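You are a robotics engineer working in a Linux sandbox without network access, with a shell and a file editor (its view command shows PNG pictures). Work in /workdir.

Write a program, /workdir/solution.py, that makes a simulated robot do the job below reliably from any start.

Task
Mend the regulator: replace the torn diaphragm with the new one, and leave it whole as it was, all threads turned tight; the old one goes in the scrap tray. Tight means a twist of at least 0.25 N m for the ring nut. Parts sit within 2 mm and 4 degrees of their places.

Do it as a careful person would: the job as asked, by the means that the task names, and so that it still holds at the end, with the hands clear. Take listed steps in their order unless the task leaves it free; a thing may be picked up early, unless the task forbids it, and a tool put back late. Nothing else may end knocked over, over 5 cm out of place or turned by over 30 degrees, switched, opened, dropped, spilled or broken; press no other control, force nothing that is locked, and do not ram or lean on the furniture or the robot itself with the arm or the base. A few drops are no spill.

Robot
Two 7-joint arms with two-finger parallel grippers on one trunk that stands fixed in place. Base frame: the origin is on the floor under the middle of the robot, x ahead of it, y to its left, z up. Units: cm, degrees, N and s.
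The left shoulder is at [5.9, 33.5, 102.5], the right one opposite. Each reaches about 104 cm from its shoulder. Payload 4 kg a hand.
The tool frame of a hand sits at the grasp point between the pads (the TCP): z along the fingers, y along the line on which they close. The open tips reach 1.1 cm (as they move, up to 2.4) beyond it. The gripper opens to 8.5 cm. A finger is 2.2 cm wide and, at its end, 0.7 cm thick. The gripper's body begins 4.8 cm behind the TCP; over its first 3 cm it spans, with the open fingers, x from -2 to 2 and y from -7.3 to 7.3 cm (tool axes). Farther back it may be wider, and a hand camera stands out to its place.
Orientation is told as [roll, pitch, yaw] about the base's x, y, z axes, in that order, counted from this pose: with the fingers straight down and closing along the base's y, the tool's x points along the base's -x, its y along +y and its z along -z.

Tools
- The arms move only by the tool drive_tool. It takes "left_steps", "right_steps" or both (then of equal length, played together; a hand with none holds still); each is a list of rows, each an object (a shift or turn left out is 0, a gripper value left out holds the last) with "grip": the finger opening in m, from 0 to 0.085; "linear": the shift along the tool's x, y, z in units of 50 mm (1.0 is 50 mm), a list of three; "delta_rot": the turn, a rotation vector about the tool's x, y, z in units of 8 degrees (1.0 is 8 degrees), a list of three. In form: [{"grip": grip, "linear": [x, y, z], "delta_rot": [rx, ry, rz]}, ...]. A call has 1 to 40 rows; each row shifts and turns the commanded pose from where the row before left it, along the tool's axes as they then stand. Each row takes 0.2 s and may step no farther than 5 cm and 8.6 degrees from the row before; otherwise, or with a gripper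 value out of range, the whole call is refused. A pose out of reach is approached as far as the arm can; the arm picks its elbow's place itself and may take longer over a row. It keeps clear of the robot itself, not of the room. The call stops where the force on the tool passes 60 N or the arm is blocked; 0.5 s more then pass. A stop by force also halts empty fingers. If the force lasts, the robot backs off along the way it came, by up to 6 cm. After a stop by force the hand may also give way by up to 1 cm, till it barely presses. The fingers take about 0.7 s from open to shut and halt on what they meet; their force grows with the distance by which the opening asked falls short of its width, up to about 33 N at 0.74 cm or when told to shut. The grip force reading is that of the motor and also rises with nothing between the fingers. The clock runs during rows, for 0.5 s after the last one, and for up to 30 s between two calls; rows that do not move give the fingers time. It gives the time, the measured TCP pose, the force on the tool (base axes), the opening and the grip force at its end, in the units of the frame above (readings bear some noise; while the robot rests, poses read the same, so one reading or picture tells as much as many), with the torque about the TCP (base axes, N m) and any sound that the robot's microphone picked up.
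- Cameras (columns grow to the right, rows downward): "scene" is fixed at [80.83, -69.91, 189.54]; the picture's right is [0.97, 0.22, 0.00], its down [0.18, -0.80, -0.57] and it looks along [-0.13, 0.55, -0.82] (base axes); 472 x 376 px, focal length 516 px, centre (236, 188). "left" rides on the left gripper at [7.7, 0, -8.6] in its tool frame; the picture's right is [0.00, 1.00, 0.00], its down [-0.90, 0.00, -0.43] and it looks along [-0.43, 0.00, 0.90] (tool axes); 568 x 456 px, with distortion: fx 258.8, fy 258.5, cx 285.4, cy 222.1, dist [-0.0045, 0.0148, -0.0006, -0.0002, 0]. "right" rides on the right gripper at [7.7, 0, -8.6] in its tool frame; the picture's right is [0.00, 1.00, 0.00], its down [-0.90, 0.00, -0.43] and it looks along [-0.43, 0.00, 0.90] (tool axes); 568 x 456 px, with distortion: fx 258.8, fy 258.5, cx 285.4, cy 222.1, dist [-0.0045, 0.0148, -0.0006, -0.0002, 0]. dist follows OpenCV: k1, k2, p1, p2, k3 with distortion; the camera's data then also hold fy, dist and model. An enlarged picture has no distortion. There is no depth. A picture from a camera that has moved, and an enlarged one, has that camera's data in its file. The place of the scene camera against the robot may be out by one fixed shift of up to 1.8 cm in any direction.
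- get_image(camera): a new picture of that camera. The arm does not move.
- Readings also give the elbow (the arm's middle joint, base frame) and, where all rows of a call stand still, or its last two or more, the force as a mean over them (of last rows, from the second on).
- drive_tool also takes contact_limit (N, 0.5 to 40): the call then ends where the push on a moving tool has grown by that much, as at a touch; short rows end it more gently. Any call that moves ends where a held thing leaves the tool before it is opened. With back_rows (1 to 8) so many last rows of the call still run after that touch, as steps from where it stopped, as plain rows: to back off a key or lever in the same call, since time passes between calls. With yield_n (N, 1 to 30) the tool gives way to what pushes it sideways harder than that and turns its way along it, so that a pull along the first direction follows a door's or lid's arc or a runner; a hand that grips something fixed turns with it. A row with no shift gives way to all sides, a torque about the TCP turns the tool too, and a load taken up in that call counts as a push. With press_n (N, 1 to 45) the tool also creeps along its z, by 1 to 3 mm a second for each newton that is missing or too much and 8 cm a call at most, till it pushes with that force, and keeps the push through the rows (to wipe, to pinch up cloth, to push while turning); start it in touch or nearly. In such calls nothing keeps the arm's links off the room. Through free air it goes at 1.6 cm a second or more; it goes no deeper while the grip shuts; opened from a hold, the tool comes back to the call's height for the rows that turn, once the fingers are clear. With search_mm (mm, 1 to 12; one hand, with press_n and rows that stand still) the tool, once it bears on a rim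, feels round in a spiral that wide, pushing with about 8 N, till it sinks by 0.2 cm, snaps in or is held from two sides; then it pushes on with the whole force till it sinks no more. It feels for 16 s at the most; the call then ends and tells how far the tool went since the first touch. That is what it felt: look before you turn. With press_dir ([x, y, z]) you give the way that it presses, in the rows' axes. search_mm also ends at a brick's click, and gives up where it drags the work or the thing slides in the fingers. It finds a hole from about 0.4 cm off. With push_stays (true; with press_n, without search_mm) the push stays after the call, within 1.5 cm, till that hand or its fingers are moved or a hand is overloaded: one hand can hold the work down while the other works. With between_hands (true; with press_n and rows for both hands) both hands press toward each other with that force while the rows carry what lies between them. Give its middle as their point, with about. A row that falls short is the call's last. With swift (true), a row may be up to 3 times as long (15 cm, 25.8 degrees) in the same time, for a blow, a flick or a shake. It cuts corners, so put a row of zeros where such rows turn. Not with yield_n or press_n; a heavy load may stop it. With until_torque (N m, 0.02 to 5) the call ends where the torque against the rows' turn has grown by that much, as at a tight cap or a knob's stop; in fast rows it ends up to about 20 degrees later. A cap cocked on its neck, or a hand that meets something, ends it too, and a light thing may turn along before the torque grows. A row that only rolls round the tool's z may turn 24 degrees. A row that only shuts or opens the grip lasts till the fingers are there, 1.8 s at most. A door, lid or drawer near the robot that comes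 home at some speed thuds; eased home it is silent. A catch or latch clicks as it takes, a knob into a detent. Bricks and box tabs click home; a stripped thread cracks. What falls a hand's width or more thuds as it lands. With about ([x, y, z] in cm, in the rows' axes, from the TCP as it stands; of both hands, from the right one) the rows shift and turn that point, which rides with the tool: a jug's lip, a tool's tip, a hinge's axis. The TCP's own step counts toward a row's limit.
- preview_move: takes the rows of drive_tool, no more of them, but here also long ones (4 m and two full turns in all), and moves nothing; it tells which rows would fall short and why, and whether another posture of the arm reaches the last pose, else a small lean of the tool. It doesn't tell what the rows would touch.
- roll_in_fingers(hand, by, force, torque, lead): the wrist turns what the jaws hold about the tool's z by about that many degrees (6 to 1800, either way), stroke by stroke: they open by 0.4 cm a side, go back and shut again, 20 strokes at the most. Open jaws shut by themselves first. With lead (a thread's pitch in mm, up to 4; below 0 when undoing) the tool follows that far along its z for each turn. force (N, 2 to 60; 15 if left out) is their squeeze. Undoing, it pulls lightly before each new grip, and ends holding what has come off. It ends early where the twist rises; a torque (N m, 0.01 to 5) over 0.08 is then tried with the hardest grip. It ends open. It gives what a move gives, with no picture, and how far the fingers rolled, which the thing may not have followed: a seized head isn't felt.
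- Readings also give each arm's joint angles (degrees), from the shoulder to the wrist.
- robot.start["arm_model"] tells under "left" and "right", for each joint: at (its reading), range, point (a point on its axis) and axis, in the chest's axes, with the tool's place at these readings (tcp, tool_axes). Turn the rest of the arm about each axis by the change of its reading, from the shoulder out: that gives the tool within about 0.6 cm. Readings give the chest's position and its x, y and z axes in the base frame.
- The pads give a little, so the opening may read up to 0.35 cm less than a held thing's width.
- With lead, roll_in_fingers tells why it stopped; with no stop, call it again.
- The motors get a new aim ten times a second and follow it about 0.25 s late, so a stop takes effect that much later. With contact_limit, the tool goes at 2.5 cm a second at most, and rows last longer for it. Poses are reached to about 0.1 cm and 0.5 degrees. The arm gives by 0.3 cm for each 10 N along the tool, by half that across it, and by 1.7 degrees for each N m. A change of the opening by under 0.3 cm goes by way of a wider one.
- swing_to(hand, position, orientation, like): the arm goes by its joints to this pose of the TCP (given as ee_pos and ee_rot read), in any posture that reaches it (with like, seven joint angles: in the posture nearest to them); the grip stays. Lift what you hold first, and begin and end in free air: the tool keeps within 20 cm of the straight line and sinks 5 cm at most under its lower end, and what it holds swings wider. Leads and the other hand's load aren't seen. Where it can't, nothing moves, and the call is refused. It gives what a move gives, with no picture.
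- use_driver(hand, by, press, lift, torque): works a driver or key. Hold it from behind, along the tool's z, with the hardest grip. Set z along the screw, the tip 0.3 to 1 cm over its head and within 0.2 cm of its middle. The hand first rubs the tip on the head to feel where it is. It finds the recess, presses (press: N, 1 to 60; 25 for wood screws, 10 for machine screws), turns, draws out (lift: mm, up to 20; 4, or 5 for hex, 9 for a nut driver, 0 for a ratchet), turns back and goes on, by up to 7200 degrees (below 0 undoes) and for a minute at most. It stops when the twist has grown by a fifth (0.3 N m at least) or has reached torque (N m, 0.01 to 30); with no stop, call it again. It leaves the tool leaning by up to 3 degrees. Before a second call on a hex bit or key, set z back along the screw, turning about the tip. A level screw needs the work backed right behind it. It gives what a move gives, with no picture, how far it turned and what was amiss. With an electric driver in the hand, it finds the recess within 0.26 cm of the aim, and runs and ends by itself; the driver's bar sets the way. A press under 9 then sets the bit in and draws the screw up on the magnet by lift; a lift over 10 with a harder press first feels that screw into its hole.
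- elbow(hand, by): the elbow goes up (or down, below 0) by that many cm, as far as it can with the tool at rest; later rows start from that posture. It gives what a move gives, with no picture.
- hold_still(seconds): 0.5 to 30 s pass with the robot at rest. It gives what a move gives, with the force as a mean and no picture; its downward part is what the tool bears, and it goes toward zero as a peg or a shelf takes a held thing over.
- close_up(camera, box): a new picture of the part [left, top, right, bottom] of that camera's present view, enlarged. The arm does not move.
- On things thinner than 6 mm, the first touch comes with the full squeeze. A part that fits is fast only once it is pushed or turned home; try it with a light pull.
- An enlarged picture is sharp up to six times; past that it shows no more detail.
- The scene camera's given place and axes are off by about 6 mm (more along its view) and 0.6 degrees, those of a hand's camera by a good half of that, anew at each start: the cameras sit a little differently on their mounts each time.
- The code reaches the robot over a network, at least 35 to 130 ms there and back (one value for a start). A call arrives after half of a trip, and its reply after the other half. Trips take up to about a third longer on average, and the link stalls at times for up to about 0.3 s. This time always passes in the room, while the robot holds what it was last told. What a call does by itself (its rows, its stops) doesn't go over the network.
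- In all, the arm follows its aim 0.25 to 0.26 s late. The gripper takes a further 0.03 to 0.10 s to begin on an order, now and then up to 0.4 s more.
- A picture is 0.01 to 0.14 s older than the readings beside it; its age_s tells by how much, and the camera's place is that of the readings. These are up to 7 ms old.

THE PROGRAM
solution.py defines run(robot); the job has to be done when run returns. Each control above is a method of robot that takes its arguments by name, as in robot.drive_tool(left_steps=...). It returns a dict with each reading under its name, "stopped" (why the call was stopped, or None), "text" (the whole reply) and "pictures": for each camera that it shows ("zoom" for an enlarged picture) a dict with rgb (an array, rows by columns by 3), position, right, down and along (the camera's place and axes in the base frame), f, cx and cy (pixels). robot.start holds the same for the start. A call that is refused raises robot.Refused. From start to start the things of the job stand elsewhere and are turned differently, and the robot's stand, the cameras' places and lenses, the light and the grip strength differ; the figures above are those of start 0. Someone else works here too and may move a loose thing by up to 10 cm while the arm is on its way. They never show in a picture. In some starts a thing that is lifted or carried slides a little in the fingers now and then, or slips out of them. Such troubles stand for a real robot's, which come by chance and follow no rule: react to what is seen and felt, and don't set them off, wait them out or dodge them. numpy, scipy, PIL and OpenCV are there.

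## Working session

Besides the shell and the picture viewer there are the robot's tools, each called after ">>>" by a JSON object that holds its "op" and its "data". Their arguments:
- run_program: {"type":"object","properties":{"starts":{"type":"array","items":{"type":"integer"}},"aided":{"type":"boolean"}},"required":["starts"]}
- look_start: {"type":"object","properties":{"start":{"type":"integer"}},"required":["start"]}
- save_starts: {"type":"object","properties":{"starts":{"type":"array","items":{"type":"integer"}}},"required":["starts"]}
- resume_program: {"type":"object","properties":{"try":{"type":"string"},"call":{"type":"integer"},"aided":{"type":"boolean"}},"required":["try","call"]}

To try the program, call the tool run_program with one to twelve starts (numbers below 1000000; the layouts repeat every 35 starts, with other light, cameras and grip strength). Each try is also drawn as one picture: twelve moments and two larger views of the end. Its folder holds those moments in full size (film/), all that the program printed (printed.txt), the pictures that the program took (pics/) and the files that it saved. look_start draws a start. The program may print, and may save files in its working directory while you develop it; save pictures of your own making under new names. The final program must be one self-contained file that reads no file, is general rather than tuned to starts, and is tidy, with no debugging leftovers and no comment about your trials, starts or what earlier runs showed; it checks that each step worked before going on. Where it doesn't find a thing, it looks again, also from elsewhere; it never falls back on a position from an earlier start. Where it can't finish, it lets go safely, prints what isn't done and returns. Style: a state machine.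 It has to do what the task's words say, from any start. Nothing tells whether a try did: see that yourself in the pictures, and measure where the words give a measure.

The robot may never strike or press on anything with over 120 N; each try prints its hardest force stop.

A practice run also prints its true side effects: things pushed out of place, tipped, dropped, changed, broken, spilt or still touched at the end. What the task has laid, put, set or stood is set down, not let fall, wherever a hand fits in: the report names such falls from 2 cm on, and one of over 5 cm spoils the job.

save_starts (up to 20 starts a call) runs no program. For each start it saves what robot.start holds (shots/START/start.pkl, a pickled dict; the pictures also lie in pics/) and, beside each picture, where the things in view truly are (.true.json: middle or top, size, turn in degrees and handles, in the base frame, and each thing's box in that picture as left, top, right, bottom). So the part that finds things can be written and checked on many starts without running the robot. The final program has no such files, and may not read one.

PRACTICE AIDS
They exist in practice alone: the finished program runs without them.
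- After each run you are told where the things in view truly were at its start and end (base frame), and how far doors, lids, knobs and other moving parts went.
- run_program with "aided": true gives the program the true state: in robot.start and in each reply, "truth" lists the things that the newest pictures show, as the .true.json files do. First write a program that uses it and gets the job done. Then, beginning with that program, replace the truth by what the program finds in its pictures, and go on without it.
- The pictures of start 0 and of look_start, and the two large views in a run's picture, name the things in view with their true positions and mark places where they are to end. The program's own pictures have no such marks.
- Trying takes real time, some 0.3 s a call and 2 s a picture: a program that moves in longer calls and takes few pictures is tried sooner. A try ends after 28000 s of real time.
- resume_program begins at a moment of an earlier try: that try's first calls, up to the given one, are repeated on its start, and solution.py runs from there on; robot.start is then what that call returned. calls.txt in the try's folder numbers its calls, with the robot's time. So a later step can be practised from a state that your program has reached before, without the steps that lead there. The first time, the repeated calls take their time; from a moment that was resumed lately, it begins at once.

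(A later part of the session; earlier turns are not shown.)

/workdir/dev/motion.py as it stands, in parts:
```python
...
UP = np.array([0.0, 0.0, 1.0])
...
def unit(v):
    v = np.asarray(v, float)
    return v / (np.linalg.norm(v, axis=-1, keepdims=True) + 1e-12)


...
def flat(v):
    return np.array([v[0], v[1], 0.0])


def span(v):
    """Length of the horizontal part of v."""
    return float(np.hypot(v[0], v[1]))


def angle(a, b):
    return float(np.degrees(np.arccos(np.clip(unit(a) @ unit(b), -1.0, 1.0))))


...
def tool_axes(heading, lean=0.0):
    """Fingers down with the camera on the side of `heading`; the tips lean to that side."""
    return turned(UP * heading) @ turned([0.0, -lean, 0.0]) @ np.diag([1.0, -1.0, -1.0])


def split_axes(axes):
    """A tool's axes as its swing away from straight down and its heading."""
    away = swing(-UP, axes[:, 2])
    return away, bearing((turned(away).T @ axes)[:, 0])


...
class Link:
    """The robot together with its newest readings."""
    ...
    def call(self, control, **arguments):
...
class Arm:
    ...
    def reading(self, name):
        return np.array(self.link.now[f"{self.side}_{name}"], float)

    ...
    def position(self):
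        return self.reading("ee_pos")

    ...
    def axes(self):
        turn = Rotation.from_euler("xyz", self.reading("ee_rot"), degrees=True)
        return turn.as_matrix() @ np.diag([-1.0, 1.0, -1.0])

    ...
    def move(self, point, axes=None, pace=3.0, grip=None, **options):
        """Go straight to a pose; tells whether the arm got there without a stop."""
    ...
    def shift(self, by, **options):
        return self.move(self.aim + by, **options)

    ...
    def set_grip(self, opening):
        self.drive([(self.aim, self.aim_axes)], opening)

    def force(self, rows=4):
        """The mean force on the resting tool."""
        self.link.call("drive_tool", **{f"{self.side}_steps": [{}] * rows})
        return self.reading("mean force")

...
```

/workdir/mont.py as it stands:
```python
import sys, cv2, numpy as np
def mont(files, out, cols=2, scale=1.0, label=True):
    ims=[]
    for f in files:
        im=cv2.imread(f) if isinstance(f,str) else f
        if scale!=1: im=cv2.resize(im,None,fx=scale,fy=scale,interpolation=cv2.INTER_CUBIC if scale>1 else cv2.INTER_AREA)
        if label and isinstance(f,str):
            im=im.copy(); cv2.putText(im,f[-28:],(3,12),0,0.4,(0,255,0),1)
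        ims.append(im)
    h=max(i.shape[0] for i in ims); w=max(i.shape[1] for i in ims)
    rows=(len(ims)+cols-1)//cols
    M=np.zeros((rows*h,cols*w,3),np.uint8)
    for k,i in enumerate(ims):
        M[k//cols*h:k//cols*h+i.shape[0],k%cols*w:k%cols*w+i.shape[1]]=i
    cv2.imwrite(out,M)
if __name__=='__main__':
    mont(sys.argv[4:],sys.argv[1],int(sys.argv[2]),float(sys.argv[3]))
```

View /workdir/tmp/a.png

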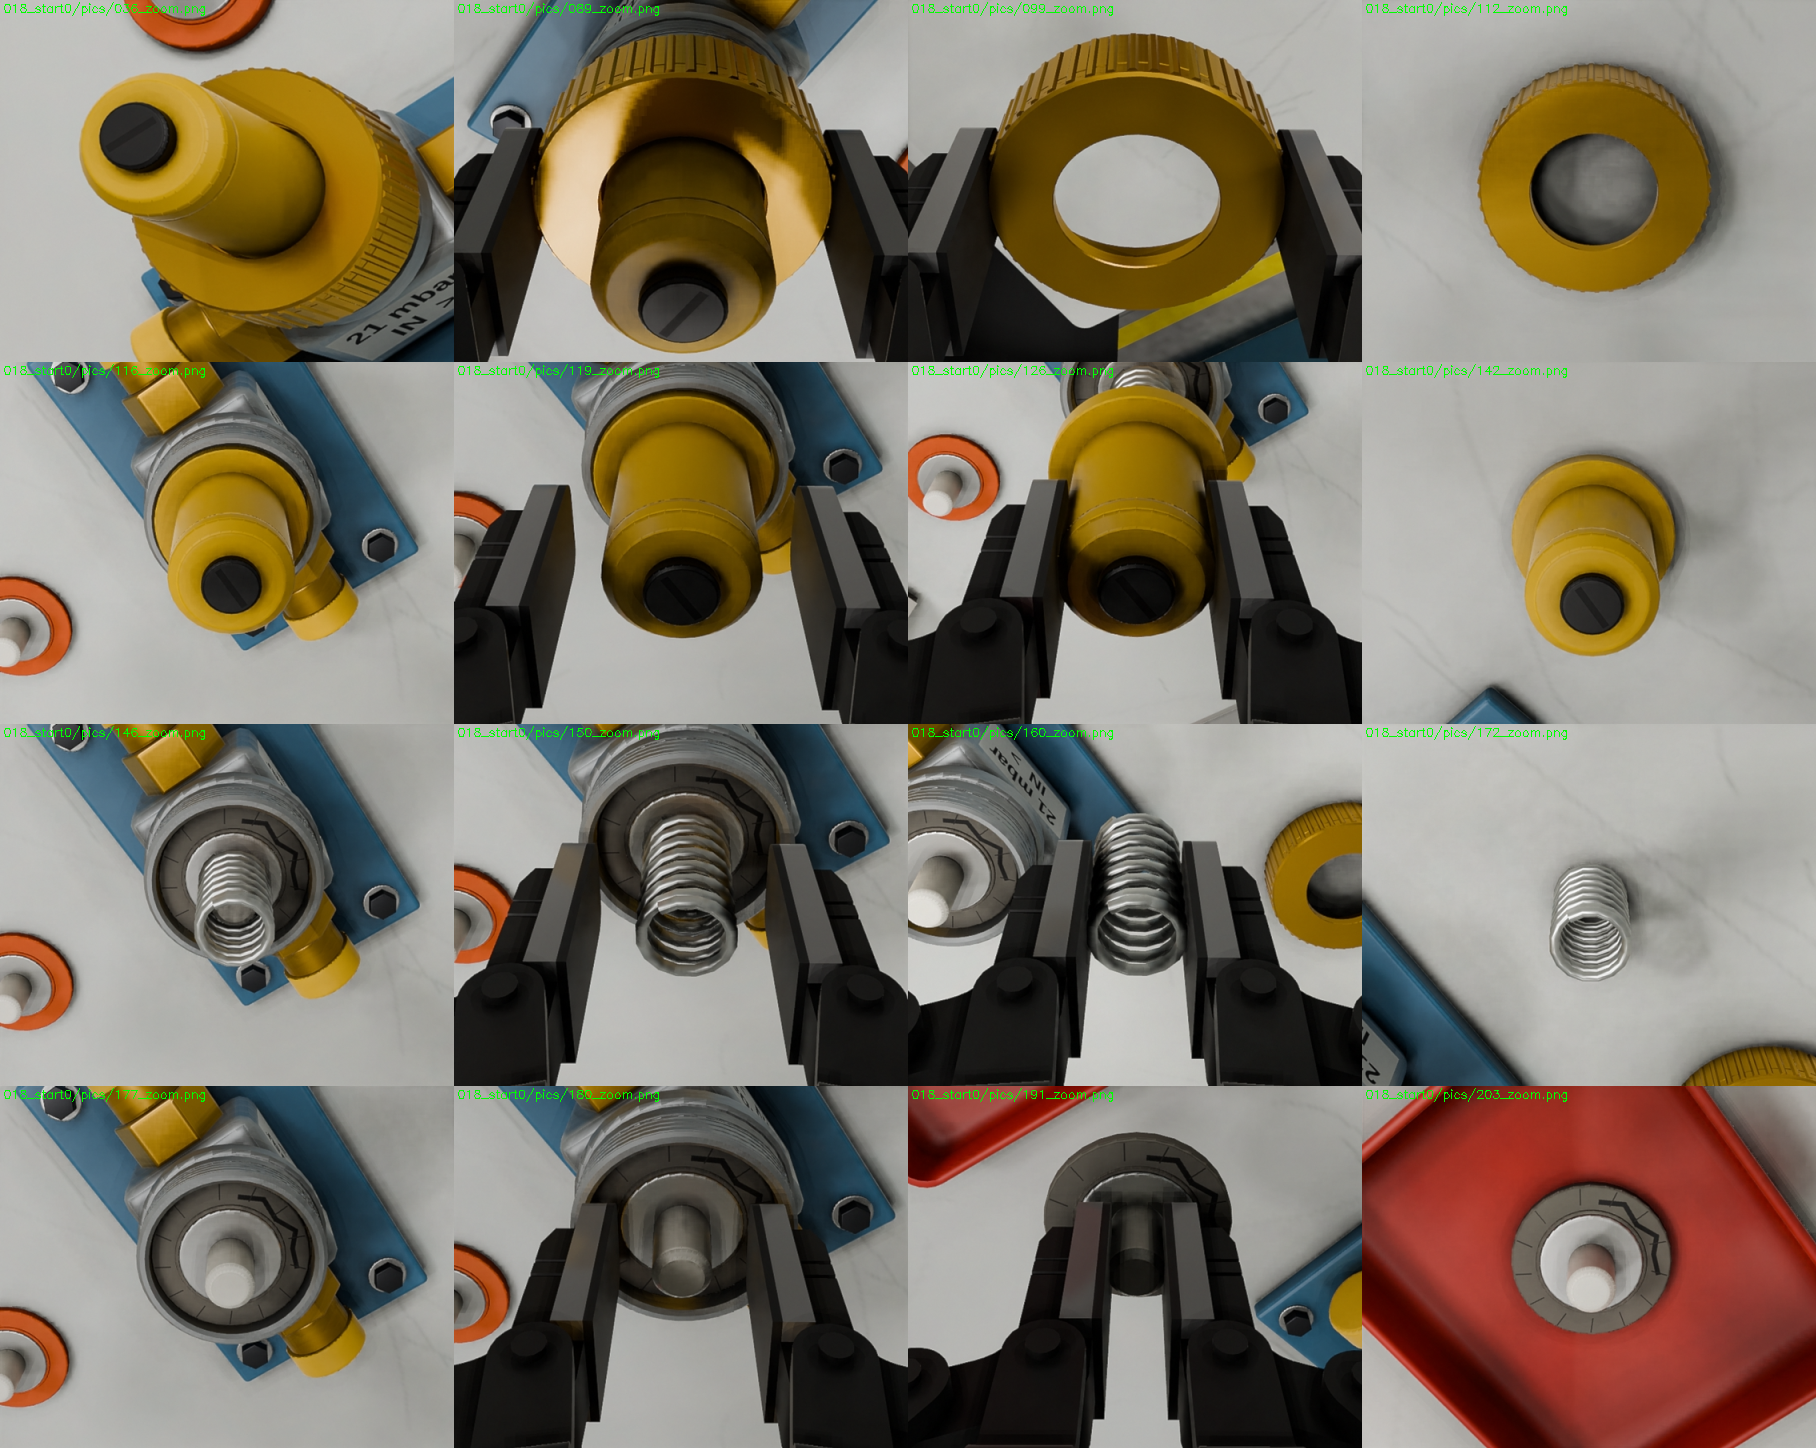

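View /workdir/tmp/b.png

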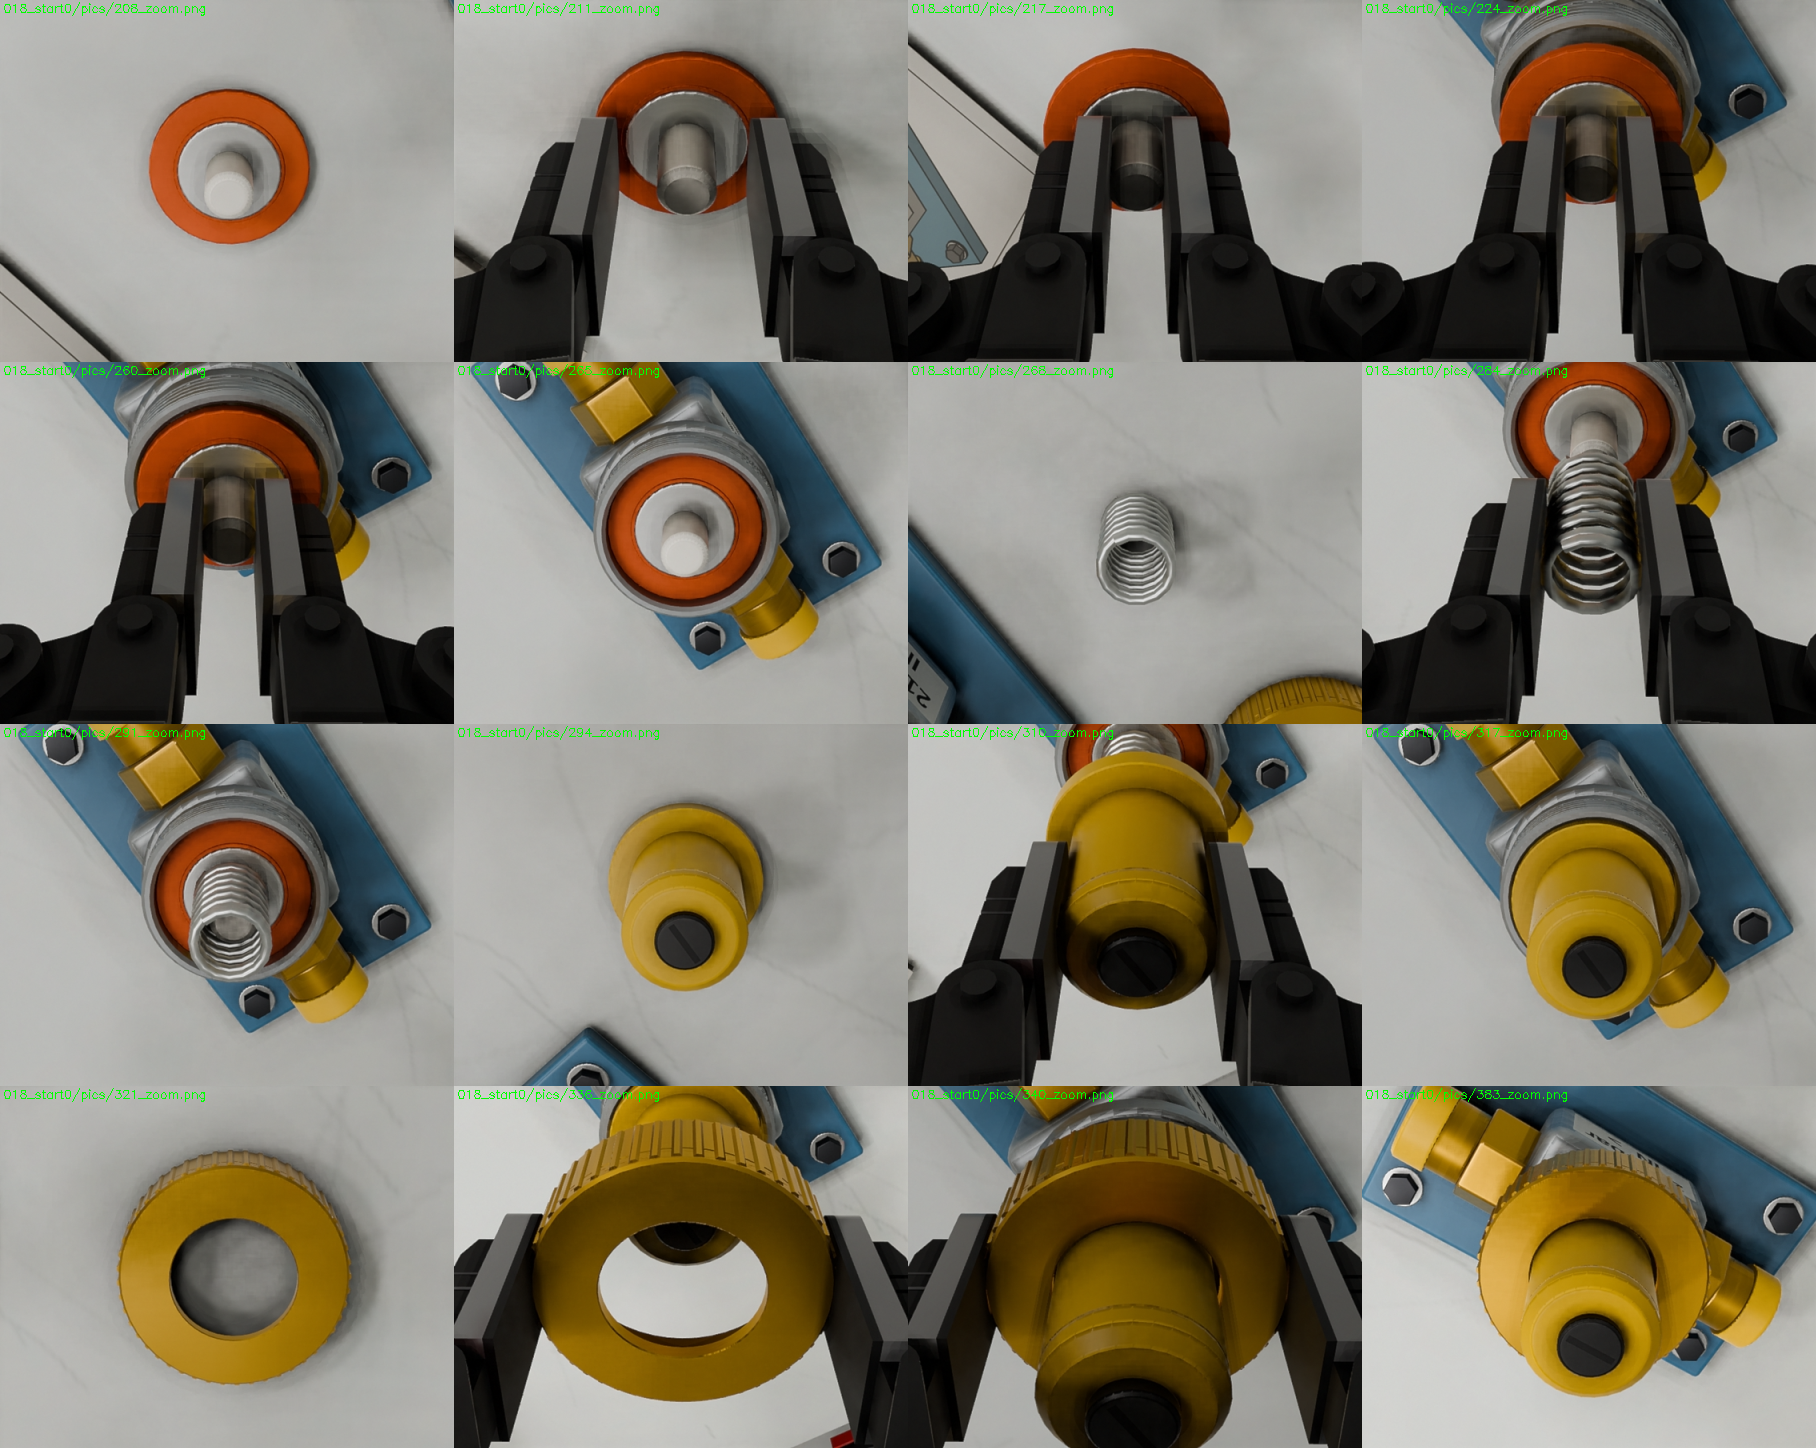

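```bash
cd /workdir; sed -n 222,232p runs/018_start0/calls.txt | cut -c1-200; cat > dev/e2.py <<'E'

np.set_printoptions(precision=2,suppress=True,linewidth=200)
def run(robot):
    import pickle
    st=pickle.load(open('/workdir/shots/0/start.pkl','rb')) if 0 else None
    L=Link(robot)
    class A(Arm):
        def __init__(s,link,side):
            s.link,s.side=link,side; s.aim,s.aim_axes=s.position,s.axes
    a=A(L,'right')
    def look(tag):
        r=L.call('close_up',camera='right',box=[205,180,365,308])
        t=[t for t in r['truth'] if t['name']=='diaphragm'][0]
        print(tag,t['centre'],t['tilt'],'off',a.axes.T@(np.array(t['centre'])-a.position),a.position,a.gap,a.reading('gripper_force'))
        return t
    a.set_grip(0); t=look('begin')
    off=np.array(t['centre'])-a.position
    P=np.array([57.3,-2.1,79.5+1.15])-off
    X,Y=unit(flat(a.axes[:,0])),unit(flat(a.axes[:,1]))
    for dx,dy in [(0,0),(.06,0),(.12,0),(.18,0),(.26,0),(-.06,0),(-.12,0),(-.2,0),(0,.06),(0,.12),(0,.2),(0,-.06),(0,-.12),(0,-.2),(0,0)]:
        p=P+X*dx+Y*dy
        a.move(p+UP*1.3,pace=.5)
        ok=a.move(p-UP*.2,pace=.2,contact_limit=3)
        F=a.reading('ft_force'); d=a.position-P
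        print('probe',dx,dy,'at %.2f %.2f left %.2f'%(d@X,d@Y,d[2]),'F %.1f %.1f %.1f'%(F@X,F@Y,F[2]),a.reading('wrist_torque'),ok)
        a.move([*a.aim[:2],P[2]+1.3],pace=.5)
    look('after probes')
    for dx,dy in [(.25,0),(0,.25),(-.25,0)]:
        p=P+X*dx+Y*dy
        a.move(p+UP*1.3,pace=.5); a.move(p-UP*.2,pace=.2,contact_limit=3)
        t0=L.now['t']
        r=L.call('drive_tool',right_steps=[{}]*3,press_n=5,search_mm=4)
        a.aim,a.aim_axes=a.position,a.axes; d=a.position-P
        print('search',dx,dy,'at %.2f %.2f left %.2f'%(d@X,d@Y,d[2]),r['t']-t0,r['stopped'],[l for l in r['text'].split('\n') if not l.startswith(('left_','right_','t:','chest'))])
        look('searched'); a.move([*a.aim[:2],P[2]+1.3],pace=.5)
E
cat dev/motion.py dev/e2.py > solution.py
```

```text
222 255.7 s drive_tool
223 256.5 s drive_tool
224 257.5 s drive_tool
225 258.3 s drive_tool
226 259.7 s drive_tool
227 260.5 s drive_tool
228 261.6 s drive_tool
229 262.4 s drive_tool
230 263.9 s drive_tool
231 264.7 s drive_tool
232 264.8 s close_up
```

>>> {"op": "resume_program", "data": {"try": "018_start0", "call": 224, "aided": true}}

```text
start 0: the program ran to its end; ended at 341 s after 63 calls; force stops 0; side effects: reg diaphragm is still touched; picture: runs/019_start0/film.png
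truly, at the start (base frame, cm): diaphragm middle [64.0, 6.0, 75.1], turned -63.0 degrees; bonnet middle [57.3, -2.1, 82.3], turned -45.0 degrees; ring nut middle [57.3, -2.1, 80.2], turned -45.0 degrees; scrap tray top [74.4, -18.2, 74.4], turned -59.0 degrees; scrap tray middle [74.4, -18.2, 75.2], turned -59.0 degrees
truly, at the end (base frame, cm): diaphragm middle [57.4, -2.2, 81.5], turned -64.0 degrees; spring middle [50.0, -7.3, 75.7], turned -45.0 degrees; bonnet middle [56.3, -14.0, 76.4], turned -55.0 degrees; ring nut middle [43.5, -0.8, 74.8], turned 117.0 degrees; torn diaphragm middle [74.4, -18.2, 75.5], turned -63.0 degrees; scrap tray top [74.4, -18.2, 74.4], turned -59.0 degrees; scrap tray middle [74.4, -18.2, 75.2], turned -59.0 degrees; regulator leaflet middle [87.8, 9.3, 87.3], turned -34.0 degrees
truly, parts that move: brown kit box inner wall turns from 90 (shut) to 0 (open) degrees: 0 at the start, 0 to 0 on the way, 0 at the end; brown kit box wall top turns from 90 (shut) to 0 (open) degrees: -0 at the start, -0 to -0 on the way, -0 at the end; brown kit box front wall turns from 90 (shut) to 0 (open) degrees: -0 at the start, -0 to -0 on the way, -0 at the end; brown kit box left front ear turns from 90 (shut) to 0 (open) degrees: -0 at the start, -0 to -0 on the way, -0 at the end
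left 0.87 F -0.5 -0.6 0.1 [0.02 0.   0.04] False
probe -0.06 0 at -0.06 -0.02 left 0.76 F 0.5 -0.4 0.5 [ 0.   -0.01 -0.01] False
probe -0.12 0 at -0.11 -0.01 left 0.81 F 0.3 -0.4 0.8 [-0.01  0.01  0.  ] False
probe -0.2 0 at -0.20 -0.05 left 0.90 F 0.1 -0.2 0.3 [0.02 0.02 0.01] False
probe 0 0.06 at -0.02 0.06 left 0.05 F -0.2 0.1 -0.1 [-0.04  0.01  0.02] False
probe 0 0.12 at 0.01 0.07 left 0.68 F 0.4 -0.3 -0.7 [ 0.   -0.02  0.02] False
probe 0 0.2 at 0.01 0.11 left 0.70 F 0.1 -1.1 -1.4 [-0.02 -0.06  0.06] False
probe 0 -0.06 at 0.04 -0.02 left 1.26 F -0.3 0.5 0.3 [0.01 0.01 0.01] False
probe 0 -0.12 at 0.05 -0.09 left 1.31 F -0.1 -0.2 1.3 [ 0.01  0.03 -0.01] False
probe 0 -0.2 at 0.03 -0.16 left 1.35 F 0.4 3.0 2.2 [-0.02  0.08  0.04] False
probe 0 0 at 0.04 -0.02 left 1.25 F 0.2 1.3 0.7 [0.03 0.03 0.02] False
after probes [57.4, -2.0, 81.5] 1 off [-0.21 -0.03  2.91] [57.41 -2.21 84.41] 1.16 24.0
search 0.25 0 at 0.17 0.06 left 0.53 6.399999999999977 stopped in row 3 (right hand): it sank and bears again, or is held from two sides; the commanded pose is now the measured one ["right joints allow a turn about the tool's z of: [100.0, -310.0]", 'the right tool went since the first touch: [-0.14, 0.04, -0.78]', 'stopped in row 3 (right hand): it sank and bears again, or is held from two sides; the commanded pose is now the measured one']
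searched [57.3, -2.2, 80.7] 0 off [-0.13  0.    2.87] [57.31 -2.36 83.57] 1.16 24.0
search 0 0.25 at 0.14 0.04 left 0.58 8.599999999999966 stopped in row 3 (right hand): it sank and bears again, or is held from two sides; the commanded pose is now the measured one ["right joints allow a turn about the tool's z of: [100.0, -310.0]", 'the right tool went since the first touch: [0.18, -0.1, -0.7]', 'stopped in row 3 (right hand): it sank and bears again, or is held from two sides; the commanded pose is now the measured one']
searched [57.3, -2.1, 80.8] 3 off [-0.19 -0.02  2.82] [57.33 -2.32 83.62] 1.16 24.1
search -0.25 0 at 0.32 0.04 left 0.75 9.599999999999966 stopped in row 3 (right hand): it sank and bears again, or is held from two sides; the commanded pose is now the measured one ["right joints allow a turn about the tool's z of: [100.0, -310.0]", 'the right tool went since the first touch: [0.01, -0.52, -0.56]', 'stopped in row 3 (right hand): it sank and bears again, or is held from two sides; the commanded pose is now the measured one']
searched [57.3, -2.2, 81.0] 8 off [-0.27  0.    2.79] [57.36 -2.5  83.79] 1.16 24.0
```

```bash
cd /workdir; head -8 runs/019_start0/printed.txt; P=runs/019_start0/pics; ls $P | grep png; python3 mont.py tmp/a.png 3 0.9 $P/*zoom.png
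```

```text
begin [57.3, -2.1, 80.7] 0 off [-0.09  0.02  2.39] [57.34 -2.18 83.09] 1.16 23.4
probe 0 0 at 0.06 0.03 left 0.70 F -0.5 -0.1 -0.5 [ 0.01 -0.01 -0.01] False
probe 0.06 0 at 0.07 -0.01 left 0.74 F -0.9 -0.2 -0.1 [ 0.   -0.03 -0.01] False
probe 0.12 0 at 0.09 0.02 left 0.73 F 0.2 0.4 0.0 [-0.01  0.02  0.  ] False
probe 0.18 0 at 0.10 -0.00 left 0.78 F 0.0 0.9 0.7 [0.03 0.02 0.02] False
probe 0.26 0 at 0.21 -0.02 left 0.87 F -0.5 -0.6 0.1 [0.02 0.   0.04] False
probe -0.06 0 at -0.06 -0.02 left 0.76 F 0.5 -0.4 0.5 [ 0.   -0.01 -0.01] False
probe -0.12 0 at -0.11 -0.01 left 0.81 F 0.3 -0.4 0.8 [-0.01  0.01  0.  ] False
255_zoom.png
305_zoom.png
309_zoom.png
315_zoom.png
320_zoom.png
```

View /workdir/tmp/a.png

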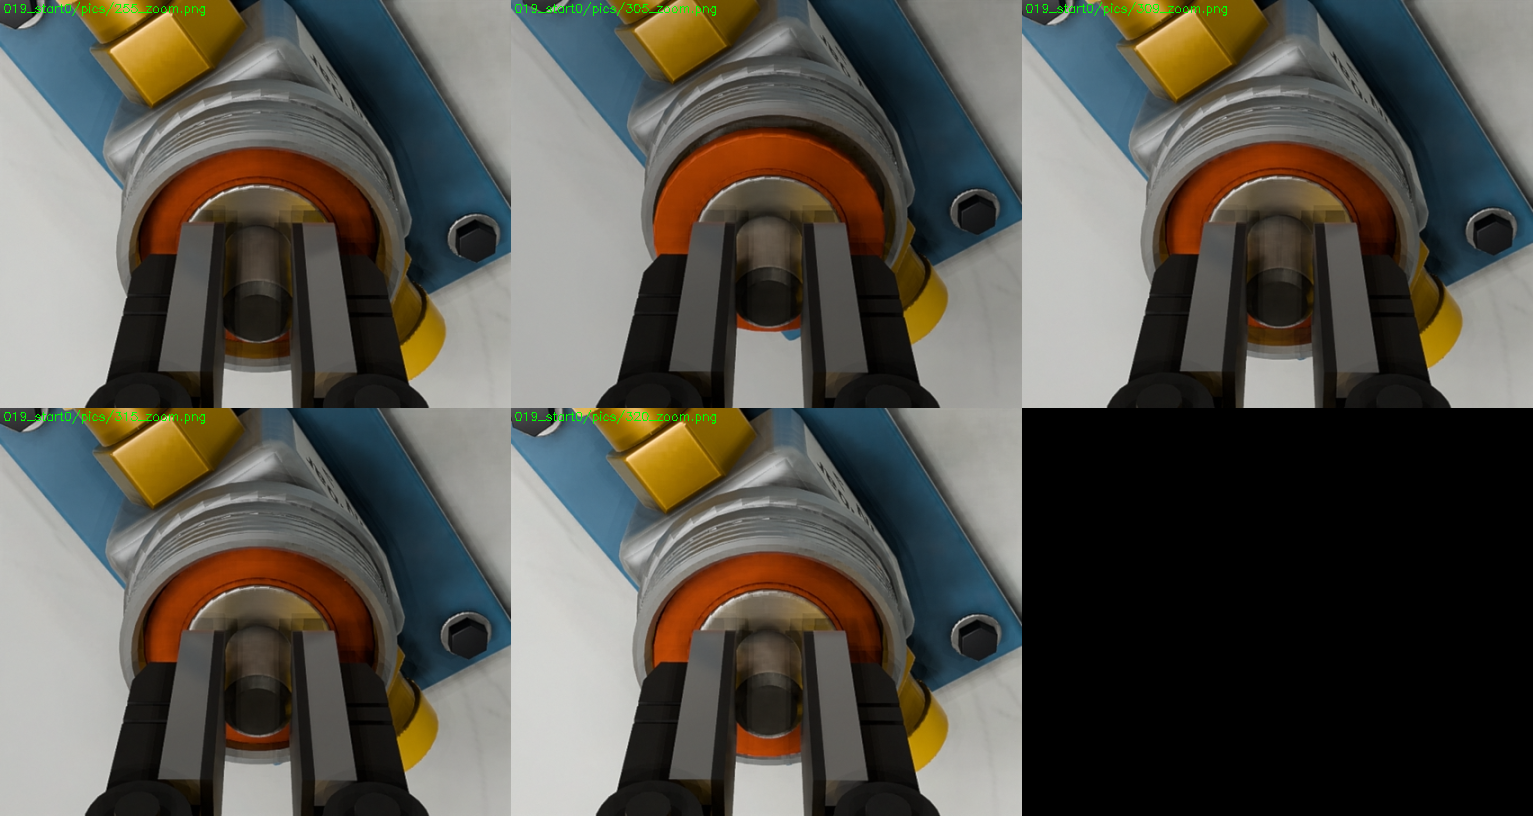

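```bash
cd /workdir; cat > dev/e2.py <<'E'

np.set_printoptions(precision=2,suppress=True,linewidth=200)
def run(robot):
    L=Link(robot)
    class A(Arm):
        def __init__(s,link,side):
            s.link,s.side=link,side; s.aim,s.aim_axes=s.position,s.axes
    a=A(L,'right')
    def look():
        r=L.call('close_up',camera='right',box=[205,180,365,308])
        t=[t for t in r['truth'] if t['name']=='diaphragm'][0]
        return t['centre'][2],t['tilt']
    X,Y=unit(flat(a.axes[:,0])),unit(flat(a.axes[:,1]))
    H=np.array([57.3,-2.1,82.95]); R=tool_axes(split_axes(a.axes)[1])
    def regrip():
        a.set_grip(2.2); a.move(H,R,pace=.5); a.set_grip(0); F=a.force()
        return a.position+flat(F)*0.015
    for mode in 'ABCD':
      for dx,dy in [(.1,0),(0,.1),(-.1,0),(0,-.1),(.13,.13)]:
        P=regrip(); p=P+X*dx+Y*dy
        a.shift(UP*1.3,pace=.4); a.move(p+UP*1.3); t0=L.now['t']
        if mode=='A': a.move(p-UP*.3,pace=.2,contact_limit=9)
        else:
            a.move(p-UP*.2,pace=.2,contact_limit=3)
            if mode=='B': L.call('drive_tool',right_steps=[{}]*10,press_n=5,yield_n=1)
            if mode=='C': L.call('drive_tool',right_steps=[{}]*3,press_n=4,search_mm=1.5)
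            if mode=='D':
                for k in range(6):
                    if a.position[2]-P[2]<.2: break
                    a.move([*a.aim[:2],a.position[2]-.15]); F=a.force()
                    print('      F %.1f %.1f %.1f'%(F@X,F@Y,F[2]),'left %.2f'%(a.position[2]-P[2]))
                    if F[2]>1 and span(F)>.3: a.shift(unit(flat(F))*.06)
                    else: a.move(a.aim-UP*.9,pace=.2,contact_limit=3)
            else: a.aim,a.aim_axes=a.position,a.axes
        d=a.position-P
        print(mode,dx,dy,'at %.2f %.2f left %.2f'%(d@X,d@Y,d[2]),'%.1fs'%(L.now['t']-t0),'tooltilt %.1f'%angle(a.axes[:,2],-UP),end=' ')
        if d[2]>.15: a.set_grip(2.2); print('released',look(),end='')
        print()
E
cat dev/motion.py dev/e2.py > solution.py
```

```text
(no output)
```

>>> {"op": "resume_program", "data": {"try": "018_start0", "call": 224, "aided": true}}

```text
start 0: the program crashed; ended at 258 s after 1 calls; force stops 0; side effects: none; picture: runs/020_start0/film.png
truly, at the start (base frame, cm): diaphragm middle [64.0, 6.0, 75.1], turned -63.0 degrees; bonnet middle [57.3, -2.1, 82.3], turned -45.0 degrees; ring nut middle [57.3, -2.1, 80.2], turned -45.0 degrees; scrap tray top [74.4, -18.2, 74.4], turned -59.0 degrees; scrap tray middle [74.4, -18.2, 75.2], turned -59.0 degrees
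truly, at the end (base frame, cm): diaphragm middle [57.3, -2.1, 80.7], turned -65.0 degrees; spring middle [50.0, -7.3, 75.7], turned -45.0 degrees; bonnet middle [56.3, -14.0, 76.4], turned -55.0 degrees; ring nut middle [43.5, -0.8, 74.8], turned 117.0 degrees; torn diaphragm middle [74.4, -18.2, 75.5], turned -63.0 degrees; scrap tray top [74.4, -18.2, 74.4], turned -59.0 degrees; scrap tray middle [74.4, -18.2, 75.2], turned -59.0 degrees; regulator leaflet middle [87.8, 9.3, 87.3], turned -34.0 degrees
Traceback (most recent call last):
  File "solution.py", line 234, in run
    P=regrip(); p=P+X*dx+Y*dy
  File "solution.py", line 230, in regrip
    a.set_grip(2.2); a.move(H,R,pace=.5); a.set_grip(0); F=a.force()
                     ~~~~~~^^^^^^^^^^^^^
  File "solution.py", line 158, in move
    poses = self.sweep(point, axes, 12)
  File "solution.py", line 146, in sweep
    change = (self.twist(point, axes) - self.present_twist()
              ~~~~~~~~~~^^^^^^^^^^^^^
  File "solution.py", line 132, in twist
    return wrap(split_axes(axes)[1] - self.azimuth(point))
                                      ~~~~~~~~~~~~^^^^^^^
  File "solution.py", line 128, in azimuth
    return bearing(point - self.shoulder)
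                           ^^^^^^^^^^^^^
AttributeError: 'A' object has no attribute 'shoulder'
```

```bash
cd /workdir; cat runs/020_start0/printed.txt
```

```text
Traceback (most recent call last):
  File "solution.py", line 234, in run
    P=regrip(); p=P+X*dx+Y*dy
  File "solution.py", line 230, in regrip
    a.set_grip(2.2); a.move(H,R,pace=.5); a.set_grip(0); F=a.force()
                     ~~~~~~^^^^^^^^^^^^^
  File "solution.py", line 158, in move
    poses = self.sweep(point, axes, 12)
  File "solution.py", line 146, in sweep
    change = (self.twist(point, axes) - self.present_twist()
              ~~~~~~~~~~^^^^^^^^^^^^^
  File "solution.py", line 132, in twist
    return wrap(split_axes(axes)[1] - self.azimuth(point))
                                      ~~~~~~~~~~~~^^^^^^^
  File "solution.py", line 128, in azimuth
    return bearing(point - self.shoulder)
                           ^^^^^^^^^^^^^
AttributeError: 'A' object has no attribute 'shoulder'
```

```bash
cd /workdir; sed -i 's/a.move(H,R,pace=.5)/a.follow([(H,R)],pace=.5)/' dev/e2.py; cat dev/motion.py dev/e2.py > solution.py
```

```text
(no output)
```

>>> {"op": "resume_program", "data": {"try": "018_start0", "call": 224, "aided": true}}

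```text
start 0: the program ran to its end; ended at 507 s after 188 calls; force stops 0; side effects: reg diaphragm is still touched; picture: runs/021_start0/film.png
truly, at the start (base frame, cm): diaphragm middle [64.0, 6.0, 75.1], turned -63.0 degrees; bonnet middle [57.3, -2.1, 82.3], turned -45.0 degrees; ring nut middle [57.3, -2.1, 80.2], turned -45.0 degrees; scrap tray top [74.4, -18.2, 74.4], turned -59.0 degrees; scrap tray middle [74.4, -18.2, 75.2], turned -59.0 degrees
truly, at the end (base frame, cm): diaphragm middle [57.3, -2.2, 80.8], turned -65.0 degrees; spring middle [50.0, -7.3, 75.7], turned -45.0 degrees; bonnet middle [56.3, -14.0, 76.4], turned -55.0 degrees; ring nut middle [43.5, -0.8, 74.8], turned 117.0 degrees; torn diaphragm middle [74.4, -18.2, 75.5], turned -63.0 degrees; scrap tray top [74.4, -18.2, 74.4], turned -59.0 degrees; scrap tray middle [74.4, -18.2, 75.2], turned -59.0 degrees; regulator leaflet middle [87.8, 9.3, 87.3], turned -34.0 degrees
A 0.1 0 at 0.04 -0.00 left 0.66 2.0s tooltilt 0.0 released (81.0, 10)
A 0 0.1 at -0.03 0.09 left -0.01 2.2s tooltilt 0.1 
A -0.1 0 at -0.03 -0.00 left 0.67 2.0s tooltilt 0.3 released (80.7, 0)
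A 0 -0.1 at -0.02 -0.07 left 0.71 2.0s tooltilt 0.4 released (80.7, 0)
A 0.13 0.13 at 0.07 0.04 left -0.01 2.2s tooltilt 0.6 
B 0.1 0 at 0.07 0.04 left 0.03 4.3s tooltilt 0.3 
B 0 0.1 at -0.01 0.05 left 0.00 4.1s tooltilt 0.1 
B -0.1 0 at -0.09 -0.02 left -0.04 4.0s tooltilt 0.2 
B 0 -0.1 at 0.05 -0.03 left -0.02 4.7s tooltilt 0.5 
B 0.13 0.13 at 0.03 0.06 left 0.64 3.9s tooltilt 0.5 released (80.7, 0)
C 0.1 0 at 0.01 0.02 left 0.00 6.9s tooltilt 0.1 
C 0 0.1 at 0.02 -0.11 left 0.04 7.3s tooltilt 1.4 
C -0.1 0 at -0.04 0.06 left -0.01 6.4s tooltilt 0.3 
C 0 -0.1 at -0.01 0.02 left 0.00 6.5s tooltilt 0.3 
C 0.13 0.13 at 0.05 0.00 left 0.03 8.1s tooltilt 0.1 
      F -0.4 -0.0 2.0 left 0.64
      F -0.4 -0.0 -0.2 left 0.42
D 0.1 0 at 0.01 -0.03 left -0.02 8.9s tooltilt 0.1 
D 0 0.1 at 0.04 0.02 left -0.03 2.4s tooltilt 0.1 
      F 0.5 0.4 2.2 left 0.73
      F 1.0 1.2 3.9 left 0.68
      F -0.2 -0.2 -0.3 left 0.50
D -0.1 0 at -0.01 0.01 left -0.01 11.5s tooltilt 0.1 
      F 0.2 2.8 2.7 left 0.75
      F 0.3 1.0 2.7 left 0.73
      F 0.4 -0.2 -0.3 left 0.44
D 0 -0.1 at 0.01 0.03 left 0.00 11.6s tooltilt 0.1 
      F -1.9 -1.6 0.0 left 0.63
      F -2.2 -1.5 0.3 left 0.38
D 0.13 0.13 at 0.08 0.03 left 0.08 8.8s tooltilt 0.2
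```

```bash
cd /workdir; cat runs/021_start0/printed.txt
```

```text
A 0.1 0 at 0.04 -0.00 left 0.66 2.0s tooltilt 0.0 released (81.0, 10)
A 0 0.1 at -0.03 0.09 left -0.01 2.2s tooltilt 0.1 
A -0.1 0 at -0.03 -0.00 left 0.67 2.0s tooltilt 0.3 released (80.7, 0)
A 0 -0.1 at -0.02 -0.07 left 0.71 2.0s tooltilt 0.4 released (80.7, 0)
A 0.13 0.13 at 0.07 0.04 left -0.01 2.2s tooltilt 0.6 
B 0.1 0 at 0.07 0.04 left 0.03 4.3s tooltilt 0.3 
B 0 0.1 at -0.01 0.05 left 0.00 4.1s tooltilt 0.1 
B -0.1 0 at -0.09 -0.02 left -0.04 4.0s tooltilt 0.2 
B 0 -0.1 at 0.05 -0.03 left -0.02 4.7s tooltilt 0.5 
B 0.13 0.13 at 0.03 0.06 left 0.64 3.9s tooltilt 0.5 released (80.7, 0)
C 0.1 0 at 0.01 0.02 left 0.00 6.9s tooltilt 0.1 
C 0 0.1 at 0.02 -0.11 left 0.04 7.3s tooltilt 1.4 
C -0.1 0 at -0.04 0.06 left -0.01 6.4s tooltilt 0.3 
C 0 -0.1 at -0.01 0.02 left 0.00 6.5s tooltilt 0.3 
C 0.13 0.13 at 0.05 0.00 left 0.03 8.1s tooltilt 0.1 
      F -0.4 -0.0 2.0 left 0.64
      F -0.4 -0.0 -0.2 left 0.42
D 0.1 0 at 0.01 -0.03 left -0.02 8.9s tooltilt 0.1 
D 0 0.1 at 0.04 0.02 left -0.03 2.4s tooltilt 0.1 
      F 0.5 0.4 2.2 left 0.73
      F 1.0 1.2 3.9 left 0.68
      F -0.2 -0.2 -0.3 left 0.50
D -0.1 0 at -0.01 0.01 left -0.01 11.5s tooltilt 0.1 
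      F 0.2 2.8 2.7 left 0.75
      F 0.3 1.0 2.7 left 0.73
      F 0.4 -0.2 -0.3 left 0.44
D 0 -0.1 at 0.01 0.03 left 0.00 11.6s tooltilt 0.1 
      F -1.9 -1.6 0.0 left 0.63
      F -2.2 -1.5 0.3 left 0.38
D 0.13 0.13 at 0.08 0.03 left 0.08 8.8s tooltilt 0.2 
```

```bash
cd /workdir
python3 - <<'E'
import json,numpy as np,pickle,glob
for s in range(20):
    T={}
    for f in glob.glob(f'shots/{s}/**/*.true.json',recursive=True):
        j=json.load(open(f)); j=j if isinstance(j,list) else j.get('things',j)
        for t in j:
            if 'centre' in t: T[t['name']]=t
    C=np.array(T['ring nut']['centre'][:2]) if 'ring nut' in T else None
    st=pickle.load(open(f'shots/{s}/start.pkl','rb')); ch=np.array(st['chest position'])
    d=lambda p,y:round(np.hypot(p[0]-5.9-ch[0],p[1]-y-ch[1]))
    o=f'{s} ch {ch} '
    for n in('ring nut','scrap tray','diaphragm','regulator leaflet'):
        if n in T: p=T[n]['centre']; o+=f"{n[:4]} {p[:2]} y{T[n]['yaw']:.0f} L{d(p,33.5)} R{d(p,-33.5)} | "
    print(o)
E
```

```text
0 ch [-1.0000e-02 -2.0000e-02  1.0247e+02] ring [57.3, -2.1] y-45 L63 R60 | scra [74.4, -18.2] y-59 L86 R70 | diap [64.0, 6.0] y-63 L64 R70 | 
1 ch [  0.    -0.   102.48] ring [47.0, 44.0] y0 L42 R88 | scra [70.6, 49.5] y21 L67 R105 | diap [61.1, 32.2] y-88 L55 R86 | regu [62.0, 72.3] y14 L68 R120 | 
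2 ch [  0.    -0.   102.48] ring [57.3, -2.1] y-45 L63 R60 | diap [67.4, -20.6] y65 L82 R63 | 
3 ch [ 1.0000e-02 -0.0000e+00  1.0247e+02] ring [64.3, 4.9] y-45 L65 R70 | diap [59.1, 16.6] y-38 L56 R73 | 
4 ch [-2.0000e-02 -0.0000e+00  1.0248e+02] ring [64.3, 4.9] y-45 L65 R70 | diap [66.2, -6.8] y107 L73 R66 | 
5 ch [  0.     0.   102.46] ring [64.3, 5.0] y-45 L65 R70 | scra [77.6, -7.6] y-44 L83 R76 | diap [71.0, -20.5] y-146 L85 R66 | 
6 ch [-2.0000e-02 -1.0000e-02  1.0248e+02] ring [64.3, 4.9] y-45 L65 R70 | diap [67.0, -15.9] y-137 L79 R64 | 
7 ch [1.0000e-02 1.0000e-02 1.0248e+02] ring [60.8, 1.4] y-45 L64 R65 | scra [70.8, -15.8] y-51 L81 R67 | diap [55.6, -9.5] y0 L66 R55 | 
8 ch [0.0000e+00 1.0000e-02 1.0247e+02] ring [64.3, 4.9] y-45 L65 R70 | scra [77.4, -4.8] y-132 L81 R77 | diap [69.0, -19.0] y-146 L82 R65 | 
9 ch [-1.0000e-02  1.0000e-02  1.0249e+02] ring [60.8, 1.4] y-45 L64 R65 | diap [71.8, 1.0] y-152 L73 R74 | 
10 ch [-1.0000e-02 -1.0000e-02  1.0249e+02] ring [64.3, 5.0] y-45 L65 R70 | scra [75.5, -20.5] y-82 L88 R71 | diap [56.7, -1.3] y156 L62 R60 | 
11 ch [-1.0000e-02  1.0000e-02  1.0249e+02] ring [60.8, 1.4] y-45 L64 R65 | diap [57.6, -10.3] y19 L68 R57 | 
12 ch [1.0000e-02 1.0000e-02 1.0248e+02] ring [64.3, 5.0] y-45 L65 R70 | scra [61.2, -6.6] y152 L68 R61 | diap [84.3, -7.6] y163 L89 R83 | 
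13 ch [1.0000e-02 1.0000e-02 1.0248e+02] ring [64.3, 4.9] y-45 L65 R70 | diap [67.9, 16.2] y-125 L64 R79 | 
14 ch [ 1.0000e-02 -1.0000e-02  1.0248e+02] ring [47.0, 44.0] y0 L42 R88 | scra [61.9, 48.2] y143 L58 R99 | diap [65.5, 31.2] y-144 L60 R88 | regu [51.2, 71.2] y-1 L59 R114 | 
15 ch [-1.0000e-02  0.0000e+00  1.0247e+02] ring [52.0, 44.0] y0 L47 R90 | diap [67.1, 33.1] y69 L61 R90 | 
16 ch [ 1.000e-02 -1.000e-02  1.025e+02] ring [60.8, 1.4] y-45 L64 R65 | scra [73.9, -20.9] y172 L87 R69 | diap [62.6, -14.0] y-176 L74 R60 | 
17 ch [ 1.0000e-02 -1.0000e-02  1.0248e+02] ring [64.3, 5.0] y-45 L65 R70 | diap [75.7, -22.9] y-90 L90 R71 | 
18 ch [  0.   -0.  102.5] ring [64.3, 5.0] y-45 L65 R70 | scra [74.2, -20.6] y-56 L87 R70 | diap [61.8, -5.6] y-25 L68 R62 | 
19 ch [ -0.     0.   102.49] ring [64.3, 5.0] y-45 L65 R70 | diap [71.8, -10.2] y-136 L79 R70 | 
```

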